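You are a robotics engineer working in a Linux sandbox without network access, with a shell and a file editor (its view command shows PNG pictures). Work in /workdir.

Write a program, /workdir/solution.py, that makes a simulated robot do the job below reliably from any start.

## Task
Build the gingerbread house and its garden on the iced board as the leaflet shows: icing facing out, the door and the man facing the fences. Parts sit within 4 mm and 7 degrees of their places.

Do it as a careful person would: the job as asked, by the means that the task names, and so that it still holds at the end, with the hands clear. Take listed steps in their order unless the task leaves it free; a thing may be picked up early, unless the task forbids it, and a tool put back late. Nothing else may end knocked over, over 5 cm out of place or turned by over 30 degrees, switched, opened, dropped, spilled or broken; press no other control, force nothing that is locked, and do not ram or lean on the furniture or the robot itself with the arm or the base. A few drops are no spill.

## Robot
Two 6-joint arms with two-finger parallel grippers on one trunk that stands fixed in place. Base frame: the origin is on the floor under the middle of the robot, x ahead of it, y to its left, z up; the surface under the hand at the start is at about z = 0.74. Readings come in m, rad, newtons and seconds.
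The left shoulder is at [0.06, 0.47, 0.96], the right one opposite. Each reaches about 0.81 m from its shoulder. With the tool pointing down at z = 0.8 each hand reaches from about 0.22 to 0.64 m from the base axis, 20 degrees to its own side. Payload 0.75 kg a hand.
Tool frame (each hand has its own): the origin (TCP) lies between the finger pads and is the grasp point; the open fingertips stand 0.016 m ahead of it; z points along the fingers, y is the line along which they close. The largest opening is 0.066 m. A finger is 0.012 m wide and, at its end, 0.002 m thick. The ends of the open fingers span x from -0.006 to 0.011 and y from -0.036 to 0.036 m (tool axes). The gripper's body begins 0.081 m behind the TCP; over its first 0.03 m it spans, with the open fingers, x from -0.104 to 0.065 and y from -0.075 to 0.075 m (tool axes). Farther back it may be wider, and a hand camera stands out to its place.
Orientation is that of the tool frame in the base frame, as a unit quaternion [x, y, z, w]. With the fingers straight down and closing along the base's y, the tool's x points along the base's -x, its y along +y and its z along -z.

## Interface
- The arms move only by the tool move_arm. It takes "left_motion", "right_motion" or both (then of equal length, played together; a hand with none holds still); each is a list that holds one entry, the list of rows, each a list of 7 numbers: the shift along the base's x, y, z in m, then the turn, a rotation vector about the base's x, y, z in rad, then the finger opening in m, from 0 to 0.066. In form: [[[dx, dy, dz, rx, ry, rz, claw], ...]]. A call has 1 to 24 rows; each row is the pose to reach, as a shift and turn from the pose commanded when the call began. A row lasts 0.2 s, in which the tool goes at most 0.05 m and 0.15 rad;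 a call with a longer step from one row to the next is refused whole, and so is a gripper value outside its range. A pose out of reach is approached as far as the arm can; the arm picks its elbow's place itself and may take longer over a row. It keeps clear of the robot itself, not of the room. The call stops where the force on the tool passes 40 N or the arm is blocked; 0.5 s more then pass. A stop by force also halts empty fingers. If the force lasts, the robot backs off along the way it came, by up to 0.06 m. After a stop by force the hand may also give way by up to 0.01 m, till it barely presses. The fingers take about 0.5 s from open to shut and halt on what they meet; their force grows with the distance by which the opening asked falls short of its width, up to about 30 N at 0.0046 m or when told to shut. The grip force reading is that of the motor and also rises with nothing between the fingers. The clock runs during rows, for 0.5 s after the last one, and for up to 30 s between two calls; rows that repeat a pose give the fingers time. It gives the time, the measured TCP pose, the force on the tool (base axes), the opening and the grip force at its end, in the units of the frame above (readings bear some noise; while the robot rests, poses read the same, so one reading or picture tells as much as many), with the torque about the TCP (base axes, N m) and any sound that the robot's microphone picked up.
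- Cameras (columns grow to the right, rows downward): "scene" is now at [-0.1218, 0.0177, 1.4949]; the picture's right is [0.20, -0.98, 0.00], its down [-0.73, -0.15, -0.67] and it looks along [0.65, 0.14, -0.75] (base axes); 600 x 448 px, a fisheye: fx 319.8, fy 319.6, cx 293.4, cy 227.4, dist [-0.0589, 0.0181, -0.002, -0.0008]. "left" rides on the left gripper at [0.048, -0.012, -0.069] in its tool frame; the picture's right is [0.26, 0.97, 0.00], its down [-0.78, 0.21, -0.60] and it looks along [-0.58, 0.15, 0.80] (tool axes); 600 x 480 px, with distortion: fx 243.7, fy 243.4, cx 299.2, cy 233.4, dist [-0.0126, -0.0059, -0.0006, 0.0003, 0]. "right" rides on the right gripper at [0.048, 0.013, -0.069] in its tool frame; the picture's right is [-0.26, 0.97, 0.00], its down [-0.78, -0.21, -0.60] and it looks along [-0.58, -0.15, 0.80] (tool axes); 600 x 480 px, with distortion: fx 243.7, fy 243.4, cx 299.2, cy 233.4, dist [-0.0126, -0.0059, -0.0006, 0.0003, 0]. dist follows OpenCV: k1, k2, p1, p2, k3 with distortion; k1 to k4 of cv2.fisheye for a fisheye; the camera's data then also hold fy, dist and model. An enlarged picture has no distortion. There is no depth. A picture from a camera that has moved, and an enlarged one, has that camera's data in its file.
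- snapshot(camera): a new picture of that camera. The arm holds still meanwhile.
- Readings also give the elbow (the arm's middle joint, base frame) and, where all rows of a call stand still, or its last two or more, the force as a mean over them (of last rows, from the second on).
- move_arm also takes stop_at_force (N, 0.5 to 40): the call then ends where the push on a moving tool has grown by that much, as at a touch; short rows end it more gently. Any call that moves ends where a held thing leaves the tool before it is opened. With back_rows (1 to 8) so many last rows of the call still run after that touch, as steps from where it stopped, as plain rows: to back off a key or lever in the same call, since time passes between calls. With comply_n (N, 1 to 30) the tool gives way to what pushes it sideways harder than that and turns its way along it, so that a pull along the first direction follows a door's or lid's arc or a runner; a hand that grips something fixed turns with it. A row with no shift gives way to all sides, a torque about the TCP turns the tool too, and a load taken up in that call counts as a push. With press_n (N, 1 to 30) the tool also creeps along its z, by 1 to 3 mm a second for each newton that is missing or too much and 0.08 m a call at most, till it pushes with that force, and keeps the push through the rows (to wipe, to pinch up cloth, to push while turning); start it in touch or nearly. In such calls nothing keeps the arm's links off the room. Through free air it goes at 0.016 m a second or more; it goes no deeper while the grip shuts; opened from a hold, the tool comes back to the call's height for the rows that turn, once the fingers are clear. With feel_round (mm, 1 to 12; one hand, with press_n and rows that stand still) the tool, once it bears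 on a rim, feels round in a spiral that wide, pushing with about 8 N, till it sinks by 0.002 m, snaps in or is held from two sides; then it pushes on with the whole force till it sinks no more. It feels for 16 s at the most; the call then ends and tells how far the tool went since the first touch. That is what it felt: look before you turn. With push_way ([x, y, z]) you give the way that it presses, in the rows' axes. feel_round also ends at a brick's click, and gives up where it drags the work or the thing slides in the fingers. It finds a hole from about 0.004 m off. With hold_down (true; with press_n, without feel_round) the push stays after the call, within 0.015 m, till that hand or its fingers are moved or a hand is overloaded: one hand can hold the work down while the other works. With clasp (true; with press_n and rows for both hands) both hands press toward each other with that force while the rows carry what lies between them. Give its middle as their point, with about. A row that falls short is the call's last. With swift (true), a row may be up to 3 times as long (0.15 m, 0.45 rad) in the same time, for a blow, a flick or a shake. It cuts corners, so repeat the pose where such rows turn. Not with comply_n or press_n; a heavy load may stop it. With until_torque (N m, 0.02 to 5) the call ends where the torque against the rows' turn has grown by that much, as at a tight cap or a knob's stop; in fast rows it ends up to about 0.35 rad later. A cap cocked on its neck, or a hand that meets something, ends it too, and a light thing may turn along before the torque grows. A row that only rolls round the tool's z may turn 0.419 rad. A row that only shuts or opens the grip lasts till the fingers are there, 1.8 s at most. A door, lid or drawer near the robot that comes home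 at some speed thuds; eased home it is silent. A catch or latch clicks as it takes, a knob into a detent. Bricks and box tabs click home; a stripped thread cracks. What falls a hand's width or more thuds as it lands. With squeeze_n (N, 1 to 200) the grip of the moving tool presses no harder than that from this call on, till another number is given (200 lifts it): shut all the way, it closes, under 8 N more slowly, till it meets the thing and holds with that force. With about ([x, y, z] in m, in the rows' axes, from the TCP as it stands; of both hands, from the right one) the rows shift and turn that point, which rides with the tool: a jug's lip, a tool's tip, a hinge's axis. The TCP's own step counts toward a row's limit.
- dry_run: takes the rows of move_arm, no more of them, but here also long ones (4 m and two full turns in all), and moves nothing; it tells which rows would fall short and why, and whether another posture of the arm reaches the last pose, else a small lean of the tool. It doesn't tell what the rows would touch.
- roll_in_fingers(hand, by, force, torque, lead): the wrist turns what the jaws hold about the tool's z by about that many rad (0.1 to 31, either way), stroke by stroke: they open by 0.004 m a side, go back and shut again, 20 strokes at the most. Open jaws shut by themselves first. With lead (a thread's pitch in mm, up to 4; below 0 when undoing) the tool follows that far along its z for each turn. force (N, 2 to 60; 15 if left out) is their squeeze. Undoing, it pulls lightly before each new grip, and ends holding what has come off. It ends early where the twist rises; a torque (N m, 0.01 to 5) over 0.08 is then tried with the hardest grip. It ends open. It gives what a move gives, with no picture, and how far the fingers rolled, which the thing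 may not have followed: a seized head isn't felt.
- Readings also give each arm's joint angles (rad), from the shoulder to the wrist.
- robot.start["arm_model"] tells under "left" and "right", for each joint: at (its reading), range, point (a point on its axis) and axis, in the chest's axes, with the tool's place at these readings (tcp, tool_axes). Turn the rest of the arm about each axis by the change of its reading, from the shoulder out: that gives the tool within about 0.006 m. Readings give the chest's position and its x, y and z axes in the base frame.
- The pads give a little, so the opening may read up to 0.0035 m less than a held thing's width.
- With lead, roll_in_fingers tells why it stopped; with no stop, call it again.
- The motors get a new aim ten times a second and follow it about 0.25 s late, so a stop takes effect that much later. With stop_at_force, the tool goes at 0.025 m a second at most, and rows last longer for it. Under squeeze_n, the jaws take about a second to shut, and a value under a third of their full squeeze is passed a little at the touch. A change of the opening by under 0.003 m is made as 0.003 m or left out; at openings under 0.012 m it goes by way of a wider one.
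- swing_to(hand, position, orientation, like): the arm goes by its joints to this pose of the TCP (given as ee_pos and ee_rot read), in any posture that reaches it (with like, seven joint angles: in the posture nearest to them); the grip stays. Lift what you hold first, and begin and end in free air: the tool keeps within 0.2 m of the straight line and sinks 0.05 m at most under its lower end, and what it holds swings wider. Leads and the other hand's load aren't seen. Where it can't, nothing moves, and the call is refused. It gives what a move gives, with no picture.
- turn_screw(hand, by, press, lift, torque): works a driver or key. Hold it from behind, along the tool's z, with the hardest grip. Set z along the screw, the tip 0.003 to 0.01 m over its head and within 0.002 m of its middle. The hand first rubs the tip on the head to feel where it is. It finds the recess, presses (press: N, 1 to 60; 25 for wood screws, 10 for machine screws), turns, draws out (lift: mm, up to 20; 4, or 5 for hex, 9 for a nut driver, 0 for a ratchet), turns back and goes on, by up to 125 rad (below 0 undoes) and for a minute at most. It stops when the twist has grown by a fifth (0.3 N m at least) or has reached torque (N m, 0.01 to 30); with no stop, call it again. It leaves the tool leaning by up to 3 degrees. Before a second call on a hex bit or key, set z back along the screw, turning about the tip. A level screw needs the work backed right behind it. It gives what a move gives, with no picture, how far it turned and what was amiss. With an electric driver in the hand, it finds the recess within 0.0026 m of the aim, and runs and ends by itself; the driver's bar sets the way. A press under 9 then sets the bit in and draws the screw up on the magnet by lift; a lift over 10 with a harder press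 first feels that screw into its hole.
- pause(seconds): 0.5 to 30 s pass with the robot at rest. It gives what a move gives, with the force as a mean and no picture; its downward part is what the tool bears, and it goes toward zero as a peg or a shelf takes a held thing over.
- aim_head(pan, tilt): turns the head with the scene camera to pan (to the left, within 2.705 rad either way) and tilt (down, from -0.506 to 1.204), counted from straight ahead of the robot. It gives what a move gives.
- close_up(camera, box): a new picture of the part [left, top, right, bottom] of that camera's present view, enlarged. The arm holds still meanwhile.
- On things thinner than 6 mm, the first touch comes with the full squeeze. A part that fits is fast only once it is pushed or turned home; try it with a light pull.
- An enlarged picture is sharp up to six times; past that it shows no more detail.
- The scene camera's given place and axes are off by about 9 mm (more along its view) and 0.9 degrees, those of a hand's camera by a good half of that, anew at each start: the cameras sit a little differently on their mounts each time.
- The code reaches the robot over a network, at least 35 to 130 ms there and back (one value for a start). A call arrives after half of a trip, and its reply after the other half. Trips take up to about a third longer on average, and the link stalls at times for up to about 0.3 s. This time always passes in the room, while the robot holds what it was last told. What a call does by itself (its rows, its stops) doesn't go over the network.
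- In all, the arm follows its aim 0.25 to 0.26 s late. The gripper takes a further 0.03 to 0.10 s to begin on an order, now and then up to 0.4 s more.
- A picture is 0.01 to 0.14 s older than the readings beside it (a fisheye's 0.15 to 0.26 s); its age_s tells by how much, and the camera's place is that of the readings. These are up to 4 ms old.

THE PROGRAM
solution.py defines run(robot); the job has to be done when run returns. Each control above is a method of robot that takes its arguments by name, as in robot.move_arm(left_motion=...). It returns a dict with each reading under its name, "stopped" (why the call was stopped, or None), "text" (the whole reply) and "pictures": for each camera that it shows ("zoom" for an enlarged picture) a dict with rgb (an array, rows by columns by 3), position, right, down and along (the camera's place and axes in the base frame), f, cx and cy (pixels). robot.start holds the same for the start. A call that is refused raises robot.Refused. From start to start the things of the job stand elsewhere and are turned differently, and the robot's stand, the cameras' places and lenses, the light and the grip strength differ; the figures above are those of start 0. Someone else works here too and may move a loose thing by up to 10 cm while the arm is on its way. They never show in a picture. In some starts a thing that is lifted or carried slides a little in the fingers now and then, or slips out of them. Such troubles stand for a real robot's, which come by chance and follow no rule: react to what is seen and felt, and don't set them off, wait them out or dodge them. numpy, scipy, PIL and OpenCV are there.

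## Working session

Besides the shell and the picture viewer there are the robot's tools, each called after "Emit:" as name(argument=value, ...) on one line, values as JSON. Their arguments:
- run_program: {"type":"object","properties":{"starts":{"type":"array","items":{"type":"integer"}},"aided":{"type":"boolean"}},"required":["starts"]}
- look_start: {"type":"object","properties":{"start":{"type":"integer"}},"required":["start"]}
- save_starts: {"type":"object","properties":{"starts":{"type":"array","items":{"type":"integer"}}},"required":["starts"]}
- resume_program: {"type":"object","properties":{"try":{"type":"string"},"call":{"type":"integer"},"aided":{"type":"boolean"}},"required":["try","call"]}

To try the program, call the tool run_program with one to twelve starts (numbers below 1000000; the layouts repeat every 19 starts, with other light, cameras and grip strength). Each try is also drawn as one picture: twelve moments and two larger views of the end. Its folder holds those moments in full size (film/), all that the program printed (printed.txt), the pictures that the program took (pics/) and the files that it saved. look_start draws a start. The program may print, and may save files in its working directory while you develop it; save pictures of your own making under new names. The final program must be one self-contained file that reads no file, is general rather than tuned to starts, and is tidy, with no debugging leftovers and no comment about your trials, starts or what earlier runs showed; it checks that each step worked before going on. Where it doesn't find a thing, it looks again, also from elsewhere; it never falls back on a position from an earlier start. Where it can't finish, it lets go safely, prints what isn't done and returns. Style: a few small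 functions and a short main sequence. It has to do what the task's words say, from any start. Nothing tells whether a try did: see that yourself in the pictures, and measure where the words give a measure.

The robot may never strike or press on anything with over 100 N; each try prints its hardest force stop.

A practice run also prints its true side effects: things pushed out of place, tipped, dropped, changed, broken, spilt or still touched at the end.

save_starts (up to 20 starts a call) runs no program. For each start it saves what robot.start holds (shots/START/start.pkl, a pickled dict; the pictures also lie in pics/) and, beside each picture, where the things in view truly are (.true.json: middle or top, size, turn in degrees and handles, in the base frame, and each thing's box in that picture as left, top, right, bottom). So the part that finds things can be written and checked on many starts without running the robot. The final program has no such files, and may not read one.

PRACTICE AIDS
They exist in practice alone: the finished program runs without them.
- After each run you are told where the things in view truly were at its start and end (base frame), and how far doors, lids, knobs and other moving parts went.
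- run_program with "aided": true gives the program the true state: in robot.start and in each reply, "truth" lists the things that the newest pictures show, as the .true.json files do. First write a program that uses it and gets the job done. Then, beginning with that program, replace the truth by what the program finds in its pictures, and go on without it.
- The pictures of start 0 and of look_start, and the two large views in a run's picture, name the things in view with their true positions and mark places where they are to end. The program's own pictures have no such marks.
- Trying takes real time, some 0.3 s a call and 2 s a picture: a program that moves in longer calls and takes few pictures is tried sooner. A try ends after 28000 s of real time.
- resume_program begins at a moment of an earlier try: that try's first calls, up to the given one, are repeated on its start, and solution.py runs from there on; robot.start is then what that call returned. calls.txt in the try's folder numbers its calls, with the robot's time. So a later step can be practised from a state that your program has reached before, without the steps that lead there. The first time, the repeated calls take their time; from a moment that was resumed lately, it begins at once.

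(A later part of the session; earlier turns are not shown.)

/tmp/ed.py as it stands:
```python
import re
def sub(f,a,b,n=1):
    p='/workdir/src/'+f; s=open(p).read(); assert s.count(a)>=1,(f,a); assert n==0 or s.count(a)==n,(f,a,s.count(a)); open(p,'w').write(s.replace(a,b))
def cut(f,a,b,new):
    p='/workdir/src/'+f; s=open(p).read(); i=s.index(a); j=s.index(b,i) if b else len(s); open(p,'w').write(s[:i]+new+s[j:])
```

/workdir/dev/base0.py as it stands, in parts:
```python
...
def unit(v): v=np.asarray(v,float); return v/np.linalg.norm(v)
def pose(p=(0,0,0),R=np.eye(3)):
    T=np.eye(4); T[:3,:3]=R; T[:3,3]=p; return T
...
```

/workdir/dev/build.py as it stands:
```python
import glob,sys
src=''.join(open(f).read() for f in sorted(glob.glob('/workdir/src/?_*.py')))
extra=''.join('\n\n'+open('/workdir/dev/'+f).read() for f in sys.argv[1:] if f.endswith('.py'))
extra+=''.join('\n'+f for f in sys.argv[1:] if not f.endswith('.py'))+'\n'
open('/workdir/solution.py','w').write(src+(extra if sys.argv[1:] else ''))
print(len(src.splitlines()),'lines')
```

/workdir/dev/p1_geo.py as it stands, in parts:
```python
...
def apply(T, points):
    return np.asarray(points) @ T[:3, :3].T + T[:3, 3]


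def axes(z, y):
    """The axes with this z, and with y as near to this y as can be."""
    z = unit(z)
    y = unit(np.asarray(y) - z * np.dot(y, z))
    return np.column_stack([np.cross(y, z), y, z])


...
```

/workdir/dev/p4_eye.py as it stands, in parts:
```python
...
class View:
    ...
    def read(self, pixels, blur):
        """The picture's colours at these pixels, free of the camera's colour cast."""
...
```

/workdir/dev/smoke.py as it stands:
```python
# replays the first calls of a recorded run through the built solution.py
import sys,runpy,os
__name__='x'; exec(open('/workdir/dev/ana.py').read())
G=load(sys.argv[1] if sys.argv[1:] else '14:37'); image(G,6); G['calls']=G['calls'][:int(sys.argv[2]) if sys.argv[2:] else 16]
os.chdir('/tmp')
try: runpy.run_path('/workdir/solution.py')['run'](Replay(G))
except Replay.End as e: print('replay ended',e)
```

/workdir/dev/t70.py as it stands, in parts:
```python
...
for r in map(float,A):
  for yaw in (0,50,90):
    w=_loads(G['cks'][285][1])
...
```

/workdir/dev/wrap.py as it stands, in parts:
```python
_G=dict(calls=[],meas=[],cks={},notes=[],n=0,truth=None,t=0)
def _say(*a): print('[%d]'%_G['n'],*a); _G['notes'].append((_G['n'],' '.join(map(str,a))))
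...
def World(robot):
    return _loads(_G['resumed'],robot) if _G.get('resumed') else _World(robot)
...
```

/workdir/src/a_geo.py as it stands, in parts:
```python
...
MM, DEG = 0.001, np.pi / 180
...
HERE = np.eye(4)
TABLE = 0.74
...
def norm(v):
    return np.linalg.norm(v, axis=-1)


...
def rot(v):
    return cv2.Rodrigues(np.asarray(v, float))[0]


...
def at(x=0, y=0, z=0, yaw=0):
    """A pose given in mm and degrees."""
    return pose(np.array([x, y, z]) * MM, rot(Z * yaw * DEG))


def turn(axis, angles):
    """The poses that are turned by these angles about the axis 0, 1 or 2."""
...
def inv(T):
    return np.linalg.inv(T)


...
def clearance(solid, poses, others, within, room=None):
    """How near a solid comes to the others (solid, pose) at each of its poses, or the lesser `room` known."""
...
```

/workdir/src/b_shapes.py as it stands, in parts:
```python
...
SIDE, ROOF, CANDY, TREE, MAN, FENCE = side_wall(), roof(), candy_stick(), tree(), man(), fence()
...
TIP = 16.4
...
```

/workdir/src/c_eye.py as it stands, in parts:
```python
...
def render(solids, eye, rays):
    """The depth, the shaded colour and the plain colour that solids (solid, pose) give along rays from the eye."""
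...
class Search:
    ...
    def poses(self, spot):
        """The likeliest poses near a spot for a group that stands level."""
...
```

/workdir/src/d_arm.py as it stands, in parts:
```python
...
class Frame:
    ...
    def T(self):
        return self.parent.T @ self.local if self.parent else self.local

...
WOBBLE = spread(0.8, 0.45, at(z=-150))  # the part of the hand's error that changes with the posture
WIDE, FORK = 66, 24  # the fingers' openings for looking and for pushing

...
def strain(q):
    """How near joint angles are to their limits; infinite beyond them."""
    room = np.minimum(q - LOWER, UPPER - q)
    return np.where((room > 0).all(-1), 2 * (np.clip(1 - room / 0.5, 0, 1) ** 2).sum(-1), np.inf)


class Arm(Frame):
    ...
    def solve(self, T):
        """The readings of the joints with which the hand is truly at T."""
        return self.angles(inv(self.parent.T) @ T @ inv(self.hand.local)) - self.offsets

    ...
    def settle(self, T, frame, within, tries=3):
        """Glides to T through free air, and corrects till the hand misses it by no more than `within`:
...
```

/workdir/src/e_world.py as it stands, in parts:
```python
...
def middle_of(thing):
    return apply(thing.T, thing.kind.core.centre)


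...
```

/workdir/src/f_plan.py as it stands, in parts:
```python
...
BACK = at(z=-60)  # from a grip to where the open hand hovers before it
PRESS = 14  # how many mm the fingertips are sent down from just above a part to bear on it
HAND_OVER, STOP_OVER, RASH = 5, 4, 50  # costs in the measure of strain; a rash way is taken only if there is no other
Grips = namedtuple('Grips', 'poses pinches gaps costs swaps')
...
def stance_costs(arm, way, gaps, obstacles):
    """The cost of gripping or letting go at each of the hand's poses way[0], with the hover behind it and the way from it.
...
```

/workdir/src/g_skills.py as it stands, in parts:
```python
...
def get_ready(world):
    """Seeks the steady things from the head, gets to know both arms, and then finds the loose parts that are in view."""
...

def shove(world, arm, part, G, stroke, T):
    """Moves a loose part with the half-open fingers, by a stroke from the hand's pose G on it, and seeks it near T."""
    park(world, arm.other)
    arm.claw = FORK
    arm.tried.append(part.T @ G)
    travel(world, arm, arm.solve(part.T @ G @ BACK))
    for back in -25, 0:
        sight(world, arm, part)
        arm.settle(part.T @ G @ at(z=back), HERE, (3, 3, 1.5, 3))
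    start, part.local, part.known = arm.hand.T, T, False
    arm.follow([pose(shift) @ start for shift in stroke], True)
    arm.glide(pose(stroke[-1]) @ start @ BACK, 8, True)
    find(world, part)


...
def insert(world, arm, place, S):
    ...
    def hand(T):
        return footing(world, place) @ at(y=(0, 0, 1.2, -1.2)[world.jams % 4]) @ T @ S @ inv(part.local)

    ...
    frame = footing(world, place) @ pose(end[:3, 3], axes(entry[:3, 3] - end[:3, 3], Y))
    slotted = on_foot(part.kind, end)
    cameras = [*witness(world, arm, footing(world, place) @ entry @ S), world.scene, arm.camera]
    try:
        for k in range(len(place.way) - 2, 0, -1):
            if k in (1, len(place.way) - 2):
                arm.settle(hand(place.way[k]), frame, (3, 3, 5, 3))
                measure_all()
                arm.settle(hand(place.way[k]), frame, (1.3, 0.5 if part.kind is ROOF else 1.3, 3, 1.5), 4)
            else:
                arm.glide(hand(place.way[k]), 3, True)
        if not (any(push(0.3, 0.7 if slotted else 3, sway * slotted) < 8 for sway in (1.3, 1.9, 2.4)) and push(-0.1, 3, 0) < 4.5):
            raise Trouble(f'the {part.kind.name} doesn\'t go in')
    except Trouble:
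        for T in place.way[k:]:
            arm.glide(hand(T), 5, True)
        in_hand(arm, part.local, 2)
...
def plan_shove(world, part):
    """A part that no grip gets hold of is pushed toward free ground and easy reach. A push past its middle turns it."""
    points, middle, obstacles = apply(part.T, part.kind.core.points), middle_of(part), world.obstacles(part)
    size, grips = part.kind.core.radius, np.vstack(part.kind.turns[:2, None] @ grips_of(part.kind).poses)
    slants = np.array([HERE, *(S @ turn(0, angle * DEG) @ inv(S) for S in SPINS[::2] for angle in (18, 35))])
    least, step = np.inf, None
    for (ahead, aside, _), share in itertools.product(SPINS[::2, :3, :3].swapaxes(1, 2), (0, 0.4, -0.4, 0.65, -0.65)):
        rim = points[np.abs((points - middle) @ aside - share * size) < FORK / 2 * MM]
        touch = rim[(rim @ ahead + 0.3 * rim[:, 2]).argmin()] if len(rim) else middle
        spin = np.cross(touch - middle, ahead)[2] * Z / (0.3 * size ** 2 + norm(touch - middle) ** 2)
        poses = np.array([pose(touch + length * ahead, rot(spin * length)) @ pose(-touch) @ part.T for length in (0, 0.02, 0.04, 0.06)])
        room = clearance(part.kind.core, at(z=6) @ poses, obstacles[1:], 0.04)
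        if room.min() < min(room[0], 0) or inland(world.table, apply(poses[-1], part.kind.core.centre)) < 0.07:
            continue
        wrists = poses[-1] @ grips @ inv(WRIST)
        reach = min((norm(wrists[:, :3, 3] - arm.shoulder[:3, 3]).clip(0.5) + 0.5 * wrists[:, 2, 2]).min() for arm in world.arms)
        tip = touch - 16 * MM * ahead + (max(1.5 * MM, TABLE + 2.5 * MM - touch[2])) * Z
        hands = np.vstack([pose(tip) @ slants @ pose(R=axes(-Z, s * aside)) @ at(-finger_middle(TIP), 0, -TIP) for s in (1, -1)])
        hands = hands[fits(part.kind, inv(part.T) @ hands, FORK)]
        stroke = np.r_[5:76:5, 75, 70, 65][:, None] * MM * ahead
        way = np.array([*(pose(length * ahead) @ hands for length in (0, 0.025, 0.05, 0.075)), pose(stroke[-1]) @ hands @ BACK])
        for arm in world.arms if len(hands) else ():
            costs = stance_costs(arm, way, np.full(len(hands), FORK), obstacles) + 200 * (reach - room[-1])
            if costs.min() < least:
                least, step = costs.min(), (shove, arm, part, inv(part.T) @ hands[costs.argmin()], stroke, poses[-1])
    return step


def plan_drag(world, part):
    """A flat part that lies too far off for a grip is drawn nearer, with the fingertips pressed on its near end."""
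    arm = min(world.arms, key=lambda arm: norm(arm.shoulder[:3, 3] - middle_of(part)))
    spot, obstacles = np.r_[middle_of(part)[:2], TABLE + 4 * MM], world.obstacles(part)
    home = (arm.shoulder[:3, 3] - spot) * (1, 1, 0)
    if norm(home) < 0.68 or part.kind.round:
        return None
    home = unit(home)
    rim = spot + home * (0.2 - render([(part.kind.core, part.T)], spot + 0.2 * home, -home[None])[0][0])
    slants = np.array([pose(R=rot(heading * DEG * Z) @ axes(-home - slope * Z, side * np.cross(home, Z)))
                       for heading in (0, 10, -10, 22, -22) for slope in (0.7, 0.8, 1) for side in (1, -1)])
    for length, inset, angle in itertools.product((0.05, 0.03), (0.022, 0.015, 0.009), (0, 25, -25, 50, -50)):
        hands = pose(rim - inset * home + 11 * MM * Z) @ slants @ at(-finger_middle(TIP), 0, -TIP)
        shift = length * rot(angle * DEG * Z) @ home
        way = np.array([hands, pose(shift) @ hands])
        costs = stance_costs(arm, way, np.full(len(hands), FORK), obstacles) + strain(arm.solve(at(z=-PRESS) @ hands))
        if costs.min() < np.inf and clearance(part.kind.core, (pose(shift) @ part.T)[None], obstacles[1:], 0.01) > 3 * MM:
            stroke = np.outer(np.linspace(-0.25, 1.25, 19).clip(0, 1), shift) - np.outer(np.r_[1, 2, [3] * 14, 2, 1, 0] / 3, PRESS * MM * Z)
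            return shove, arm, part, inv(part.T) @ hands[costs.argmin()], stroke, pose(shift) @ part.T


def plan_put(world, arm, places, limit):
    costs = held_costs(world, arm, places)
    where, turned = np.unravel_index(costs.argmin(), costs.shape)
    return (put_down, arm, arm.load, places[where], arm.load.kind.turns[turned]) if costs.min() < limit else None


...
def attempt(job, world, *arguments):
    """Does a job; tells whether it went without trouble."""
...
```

```bash
cd /workdir; cat > /tmp/e5.py <<'E'
exec(open('/tmp/ed.py').read())
cut('g_skills.py','def plan_drag(','def plan_put(','''def plan_drag(world, part):
    """A flat part that lies too far off for a grip is drawn nearer with the shut fingertips: by a roof's peg hole,
    or by its near end, on which they have to stand steeply to get a hold."""
    arm = min(world.arms, key=lambda arm: norm(arm.shoulder[:3, 3] - middle_of(part)))
    spot, obstacles = np.r_[middle_of(part)[:2], TABLE + 4 * MM], world.obstacles(part)
    if norm((arm.shoulder[:3, 3] - spot)[:2]) < 0.68 or part.kind.round:
        return None
    home, least, step = unit((arm.shoulder[:3, 3] - spot) * (1, 1, 0)), np.inf, None
    rim = spot + home * (0.2 - render([(part.kind.core, part.T)], spot + 0.2 * home, -home[None])[0][0])
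    holes = apply(part.T, np.outer((46, -46, 46, -46), MM * Y) + 4 * MM * Z) if part.kind is ROOF else ()
    catches = [*zip(holes, (0.9, 0.9, 0.75, 0.75), [11] * 4), *((rim - inset * MM * home, 1.3, 6) for inset in (20, 12))]
    for (point, slope, depth), length, angle in itertools.product(catches, (50, 30), (0, 25, -25, 50, -50)):
        shift, slant = length * MM * rot(angle * DEG * Z) @ home, pose(R=axes(-home - slope * Z, np.cross(home, Z)))
        hands = pose(point + 7 * MM * Z) @ turn(2, np.array([0, 10, -10, 22, -22]) * DEG) @ slant @ at(-8.4, 0, -TIP)
        costs = stance_costs(arm, np.array([hands, pose(shift) @ hands]), np.full(5, NIB), obstacles) - depth - 500 * shift @ home
        costs += strain(arm.solve(at(z=-depth) @ hands))
        if costs.min() < least and clearance(part.kind.core, (pose(shift) @ part.T)[None], obstacles[1:], 0.01) > 3 * MM:
            stroke = np.outer(np.linspace(-0.15, 1.15, 22).clip(0, 1), shift) + np.outer(np.r_[-3, [-depth] * 19, -3, 3], MM * Z)
            least, step = costs.min(), (shove, arm, part, NIB, inv(part.T) @ hands[costs.argmin()], stroke, pose(shift) @ part.T)
    return step


''')
sub('g_skills.py','''def shove(world, arm, part, G, stroke, T):
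    """Moves a loose part with the half-open fingers, by a stroke from the hand's pose G on it, and seeks it near T."""''',
'''def shove(world, arm, part, gap, G, stroke, T):
    """Moves a loose part with the fingertips, by a stroke from the hand's pose G on it, and seeks it near T."""''')
sub('g_skills.py',"    arm.claw = FORK\n","    arm.claw = gap\n")
sub('g_skills.py',"arm.settle(part.T @ G @ at(z=back), HERE, (3, 3, 1.5, 3))","arm.settle(part.T @ G @ at(z=back), pose((part.T @ G)[:3, 3]), (2, 2, 1.5, 3))")
sub('g_skills.py',"    start, part.local, part.known = arm.hand.T, T, False","    start, part.local, part.known = part.T @ G, T, False")
sub('g_skills.py',"(shove, arm, part, inv(part.T) @ hands[costs.argmin()], stroke, poses[-1])","(shove, arm, part, FORK, inv(part.T) @ hands[costs.argmin()], stroke, poses[-1])")
sub('d_arm.py',"WIDE, FORK = 66, 24  # the fingers' openings for looking and for pushing","WIDE, FORK, NIB = 66, 24, 3  # the fingers' openings for looking, for pushing and for dragging")
sub('f_plan.py',"PRESS = 14  # how many mm the fingertips are sent down from just above a part to bear on it\n","")
E
python /tmp/e5.py
sed -i "s/s and ((part.T@s\[3\]).*,'%.1fs'/s and ((part.T@s[4])[:3,2].round(2),(s[4][:3,3]\/MM).round(),s[5][-3].round(3)),'%.1fs'/; s/for yaw in (0,50,90)/for yaw in (-10,20,50,80)/" dev/t70.py; timeout 400 python dev/t70.py 0.73 0.745 0.76 0.775 0.79 | cut -c1-150
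cat > dev/x5.py <<'E'
def _main(robot):
    w=World(robot); get_ready(w)
    part=max((t for t in w.things if t.kind is ROOF),key=lambda t:t.T[0,3])
    def tr(name): return [(x['centre'],x['yaw']) for x in _G['truth'] or [] if name in x['name']]
    src=_G['src']
    for top in (1,0):
        g=dict(globals()); exec(src.replace('if part.kind is ROOF else','if not %d else'%top).replace('< 0.68','< 0.6'),g)
        step=g['plan_drag'](w,part)
        _say('drag top',top,step and (step[5][-3],(part.T@step[4])[:3,2]),'from',middle_of(part))
        if not step: continue
        attempt(step[0],w,*step[1:]); _say('now',part.known,middle_of(part),tr('roof'))
E
python - <<'E'
import re,subprocess
s=open('/workdir/src/g_skills.py').read(); f=s[s.index('def plan_drag('):s.index('def plan_put(')]
open('/workdir/dev/x6.py','w').write("_G['src']=%r\n"%f)
E
python dev/build.py keep.py wrap.py x6.py x5.py
```

```text
0.73 -10 grip 6.2 drag (array([ 0.6 , -0.12, -0.79]), array([-39.,   1.,  29.]), array([-0.05,  0.01, -0.01])) 0.6s
0.73 20 grip 6.2 drag (array([ 0.67, -0.44, -0.6 ]), array([-5., 52., 28.]), array([-0.05,  0.01, -0.01])) 0.6s
0.73 50 grip 6.2 drag (array([ 0.62, -0.41, -0.67]), array([-1., 53., 28.]), array([-0.05,  0.01, -0.01])) 0.7s
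0.73 80 grip 6.2 drag (array([ 0.73,  0.14, -0.67]), array([-2., 52., 28.]), array([-0.05,  0.01, -0.01])) 0.5s
0.745 -10 grip inf drag (array([ 0.6 , -0.12, -0.79]), array([-39.,   1.,  29.]), array([-0.05,  0.01, -0.01])) 0.5s
0.745 20 grip inf drag (array([ 0.79,  0.15, -0.6 ]), array([-8., 47., 28.]), array([-0.05,  0.01, -0.01])) 0.5s
0.745 50 grip inf drag (array([ 0.67, -0.44, -0.6 ]), array([-1., 54., 28.]), array([-0.05,  0.01, -0.01])) 0.5s
0.745 80 grip inf drag (array([ 0.73,  0.14, -0.67]), array([-2., 52., 28.]), array([-0.05,  0.01, -0.01])) 0.5s
0.76 -10 grip inf drag None 0.5s
0.76 20 grip inf drag None 0.4s
0.76 50 grip inf drag (array([ 0.79,  0.15, -0.6 ]), array([-6., 51., 28.]), array([-0.05,  0.01, -0.01])) 0.5s
0.76 80 grip inf drag (array([ 0.79,  0.15, -0.6 ]), array([-3., 54., 28.]), array([-0.05,  0.01, -0.01])) 0.5s
0.775 -10 grip inf drag None 0.5s
0.775 20 grip inf drag None 0.4s
0.775 50 grip inf drag None 0.4s
0.775 80 grip inf drag None 0.5s
0.79 -10 grip inf drag None 0.5s
0.79 20 grip inf drag None 0.5s
0.79 50 grip inf drag None 0.5s
0.79 80 grip inf drag None 0.5s
2122 lines
```

Emit:
run_program(starts=[171,178,180], aided=true)

```text
start 171: the program ran to its end; ended at 253 s after 93 calls; force stops 0; side effects: none; picture: runs/023_start171/film.png
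truly, at the start (base frame, m): iced board middle [0.498, -0.078, 0.756], turned -90.0 degrees; gingerbread door gable middle [0.552, 0.199, 0.812], turned -85.0 degrees; gingerbread window gable middle [0.623, 0.206, 0.812], turned -85.0 degrees; gingerbread side wall middle [0.413, 0.187, 0.783], turned -85.0 degrees; gingerbread side wall middle [0.483, 0.193, 0.783], turned -85.0 degrees; gingerbread roof middle [0.405, 0.412, 0.754], turned -114.0 degrees; gingerbread roof middle [0.748, 0.36, 0.754], turned 51.0 degrees; biscuit tree middle [0.625, -0.343, 0.793], turned -98.0 degrees; biscuit tree middle [0.613, -0.426, 0.793], turned -98.0 degrees; gingerbread man middle [0.535, -0.372, 0.786], turned -98.0 degrees; wafer fence middle [0.457, -0.319, 0.772], turned -98.0 degrees; wafer fence middle [0.445, -0.402, 0.772], turned -98.0 degrees; red lollipop middle [0.799, -0.422, 0.748], turned 64.0 degrees; yellow lollipop middle [0.498, -0.486, 0.748], turned 122.0 degrees; candy stick middle [0.57, -0.519, 0.758], turned -94.0 degrees; trimmings stand middle [0.535, -0.372, 0.754], turned -98.0 degrees
truly, at the end (base frame, m): iced board middle [0.498, -0.078, 0.756], turned -90.0 degrees; gingerbread door gable middle [0.552, 0.199, 0.812], turned -85.0 degrees; gingerbread window gable middle [0.623, 0.206, 0.812], turned -85.0 degrees; gingerbread side wall middle [0.413, 0.187, 0.783], turned -85.0 degrees; gingerbread side wall middle [0.483, 0.193, 0.783], turned -85.0 degrees; gingerbread roof middle [0.405, 0.412, 0.754], turned -114.0 degrees; gingerbread roof middle [0.659, 0.377, 0.754], turned 55.0 degrees; biscuit tree middle [0.625, -0.343, 0.793], turned -98.0 degrees; biscuit tree middle [0.613, -0.426, 0.793], turned -98.0 degrees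; gingerbread man middle [0.535, -0.372, 0.786], turned -98.0 degrees; wafer fence middle [0.457, -0.319, 0.772], turned -98.0 degrees; wafer fence middle [0.445, -0.402, 0.772], turned -98.0 degrees; red lollipop middle [0.799, -0.422, 0.748], turned 64.0 degrees; yellow lollipop middle [0.498, -0.486, 0.748], turned 122.0 degrees; candy stick middle [0.57, -0.519, 0.758], turned -94.0 degrees; wall stand middle [0.518, 0.196, 0.751], turned -85.0 degrees
[65] drag top 1 (array([-0.05,  0.01, -0.01]), array([ 0.6 ,  0.13, -0.79])) from [0.76 0.35 0.75]
[79] now True [0.71 0.36 0.75] [([0.405, 0.412, 0.754], -114.0), ([0.702, 0.369, 0.754], 51.0)]
[79] drag top 0 (array([-0.05,  0.01, -0.01]), array([ 0.68, -0.42, -0.6 ])) from [0.71 0.36 0.75]
[93] now True [0.67 0.37 0.75] [([0.405, 0.412, 0.754], -114.0), ([0.659, 0.377, 0.754], 55.0)]
calls 93 sim 253 s real 689 s cpu 78 s

start 178: the program ran to its end; ended at 273 s after 98 calls; force stops 0; side effects: none; picture: runs/023_start178/film.png
truly, at the start (base frame, m): iced board middle [0.498, -0.007, 0.756], turned -90.0 degrees; gingerbread door gable middle [0.537, 0.243, 0.812], turned -90.0 degrees; gingerbread window gable middle [0.608, 0.243, 0.812], turned -90.0 degrees; gingerbread side wall middle [0.398, 0.243, 0.783], turned -90.0 degrees; gingerbread side wall middle [0.468, 0.243, 0.783], turned -90.0 degrees; gingerbread roof middle [0.426, 0.435, 0.754], turned -95.0 degrees; gingerbread roof middle [0.756, 0.422, 0.754], turned 176.0 degrees; biscuit tree middle [0.637, -0.257, 0.793], turned -87.0 degrees; biscuit tree middle [0.64, -0.341, 0.793], turned -87.0 degrees; gingerbread man middle [0.553, -0.303, 0.786], turned -87.0 degrees; wafer fence middle [0.467, -0.265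, 0.772], turned -87.0 degrees; wafer fence middle [0.47, -0.348, 0.772], turned -87.0 degrees; red lollipop middle [0.349, -0.207, 0.748], turned 16.0 degrees; yellow lollipop middle [0.497, -0.449, 0.759], turned 125.0 degrees; candy stick middle [0.564, -0.447, 0.758], turned -103.0 degrees; trimmings stand middle [0.553, -0.303, 0.754], turned -87.0 degrees
truly, at the end (base frame, m): iced board middle [0.498, -0.007, 0.756], turned -90.0 degrees; gingerbread door gable middle [0.537, 0.243, 0.812], turned -90.0 degrees; gingerbread window gable middle [0.608, 0.243, 0.812], turned -90.0 degrees; gingerbread side wall middle [0.398, 0.243, 0.783], turned -90.0 degrees; gingerbread side wall middle [0.468, 0.243, 0.783], turned -90.0 degrees; gingerbread roof middle [0.426, 0.435, 0.754], turned -95.0 degrees; gingerbread roof middle [0.678, 0.427, 0.754], turned -168.0 degrees; biscuit tree middle [0.637, -0.257, 0.793], turned -87.0 degrees; biscuit tree middle [0.64, -0.341, 0.793], turned -87.0 degrees; gingerbread man middle [0.553, -0.303, 0.786], turned -87.0 degrees; wafer fence middle [0.467, -0.265, 0.772], turned -87.0 degrees; wafer fence middle [0.47, -0.348, 0.772], turned -87.0 degrees; red lollipop middle [0.349, -0.207, 0.748], turned 16.0 degrees; yellow lollipop middle [0.497, -0.449, 0.759], turned 125.0 degrees; candy stick middle [0.564, -0.447, 0.758], turned -103.0 degrees; wall stand middle [0.503, 0.243, 0.751], turned -90.0 degrees
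[71] drag top 1 (array([-0.05,  0.  , -0.01]), array([ 0.55, -0.27, -0.79])) from [0.76 0.42 0.75]
[85] now True [0.72 0.42 0.75] [([0.426, 0.435, 0.754], -95.0), ([0.711, 0.423, 0.754], 176.0)]
[85] drag top 0 (array([-0.05,  0.  , -0.01]), array([ 0.72, -0.35, -0.6 ])) from [0.72 0.42 0.75]
[98] now True [0.68 0.43 0.75] [([0.426, 0.435, 0.754], -95.0), ([0.678, 0.427, 0.754], -168.0)]
calls 98 sim 273 s real 742 s cpu 89 s

start 180: the program ran to its end; ended at 359 s after 127 calls; force stops 0; side effects: none; picture: runs/023_start180/film.png
truly, at the start (base frame, m): iced board middle [0.533, -0.042, 0.756], turned -90.0 degrees; gingerbread door gable middle [0.579, 0.214, 0.812], turned -100.0 degrees; gingerbread window gable middle [0.649, 0.202, 0.812], turned -100.0 degrees; gingerbread side wall middle [0.442, 0.238, 0.783], turned -100.0 degrees; gingerbread side wall middle [0.511, 0.226, 0.783], turned -100.0 degrees; gingerbread roof middle [0.418, 0.406, 0.754], turned -31.0 degrees; gingerbread roof middle [0.771, 0.365, 0.754], turned -11.0 degrees; biscuit tree middle [0.651, -0.302, 0.793], turned -101.0 degrees; biscuit tree middle [0.635, -0.385, 0.793], turned -101.0 degrees; gingerbread man middle [0.559, -0.328, 0.786], turned -101.0 degrees; wafer fence middle [0.484, -0.27, 0.772], turned -101.0 degrees; wafer fence middle [0.468, -0.353, 0.772], turned -101.0 degrees; red lollipop middle [0.436, -0.396, 0.754], turned 41.0 degrees; yellow lollipop middle [0.483, -0.219, 0.748], turned -86.0 degrees; candy stick middle [0.42, -0.474, 0.758], turned -56.0 degrees; trimmings stand middle [0.559, -0.328, 0.754], turned -101.0 degrees
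truly, at the end (base frame, m): iced board middle [0.533, -0.042, 0.756], turned -90.0 degrees; gingerbread door gable middle [0.579, 0.214, 0.812], turned -100.0 degrees; gingerbread window gable middle [0.649, 0.202, 0.812], turned -100.0 degrees; gingerbread side wall middle [0.442, 0.238, 0.783], turned -100.0 degrees; gingerbread side wall middle [0.511, 0.226, 0.783], turned -100.0 degrees; gingerbread roof middle [0.418, 0.406, 0.754], turned -31.0 degrees; gingerbread roof middle [0.698, 0.376, 0.754], turned 3.0 degrees; biscuit tree middle [0.651, -0.302, 0.793], turned -101.0 degrees; biscuit tree middle [0.635, -0.385, 0.793], turned -101.0 degrees; gingerbread man middle [0.559, -0.328, 0.786], turned -101.0 degrees; wafer fence middle [0.484, -0.27, 0.772], turned -101.0 degrees; wafer fence middle [0.468, -0.353, 0.772], turned -101.0 degrees; red lollipop middle [0.436, -0.396, 0.754], turned 41.0 degrees; yellow lollipop middle [0.483, -0.219, 0.748], turned -86.0 degrees; candy stick middle [0.42, -0.474, 0.758], turned -56.0 degrees; wall stand middle [0.545, 0.22, 0.751], turned -100.0 degrees
[101] drag top 1 (array([-0.05,  0.01, -0.01]), array([ 0.59,  0.15, -0.79])) from [0.77 0.37 0.75]
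[114] now True [0.73 0.38 0.75] [([0.418, 0.406, 0.754], -31.0), ([0.73, 0.37, 0.754], -13.0)]
[114] drag top 0 (array([-0.05,  0.01, -0.01]), array([ 0.64, -0.37, -0.67])) from [0.73 0.38 0.75]
[127] now True [0.7  0.38 0.75] [([0.418, 0.406, 0.754], -31.0), ([0.698, 0.376, 0.754], 3.0)]
calls 127 sim 359 s real 976 s cpu 128 s
```

```bash
cd /workdir; cp -r src old/src_9; python dev/build.py keep.py wrap.py "_G['maxtotal']=16"; (cd dev; timeout 400 python mock.py 0 7 9 13 | cut -c1-900 > /tmp/m1.txt &) ; timeout 300 python dev/smoke.py 23:171 100 2>&1 | tail -4; sleep 60; cat /tmp/m1.txt | grep -E "time|FAILED|NOGRIP|Error" | grep -o "time.*\|FAILED.*\|NOGRIP"; timeout 60 python -m pyflakes solution.py 2>&1 | head -5
```

```text
2122 lines
  File "<string>", line 55, in call
x.Replay.End: move_arm

calls 69 sim 184 s real 63 s cpu 64 s
time 30 s, sim 783 s, looks 264
time 27 s, sim 753 s, looks 264
time 25 s, sim 770 s, looks 264
time 22 s, sim 760 s, looks 270
python3.13: No module named pyflakes
```

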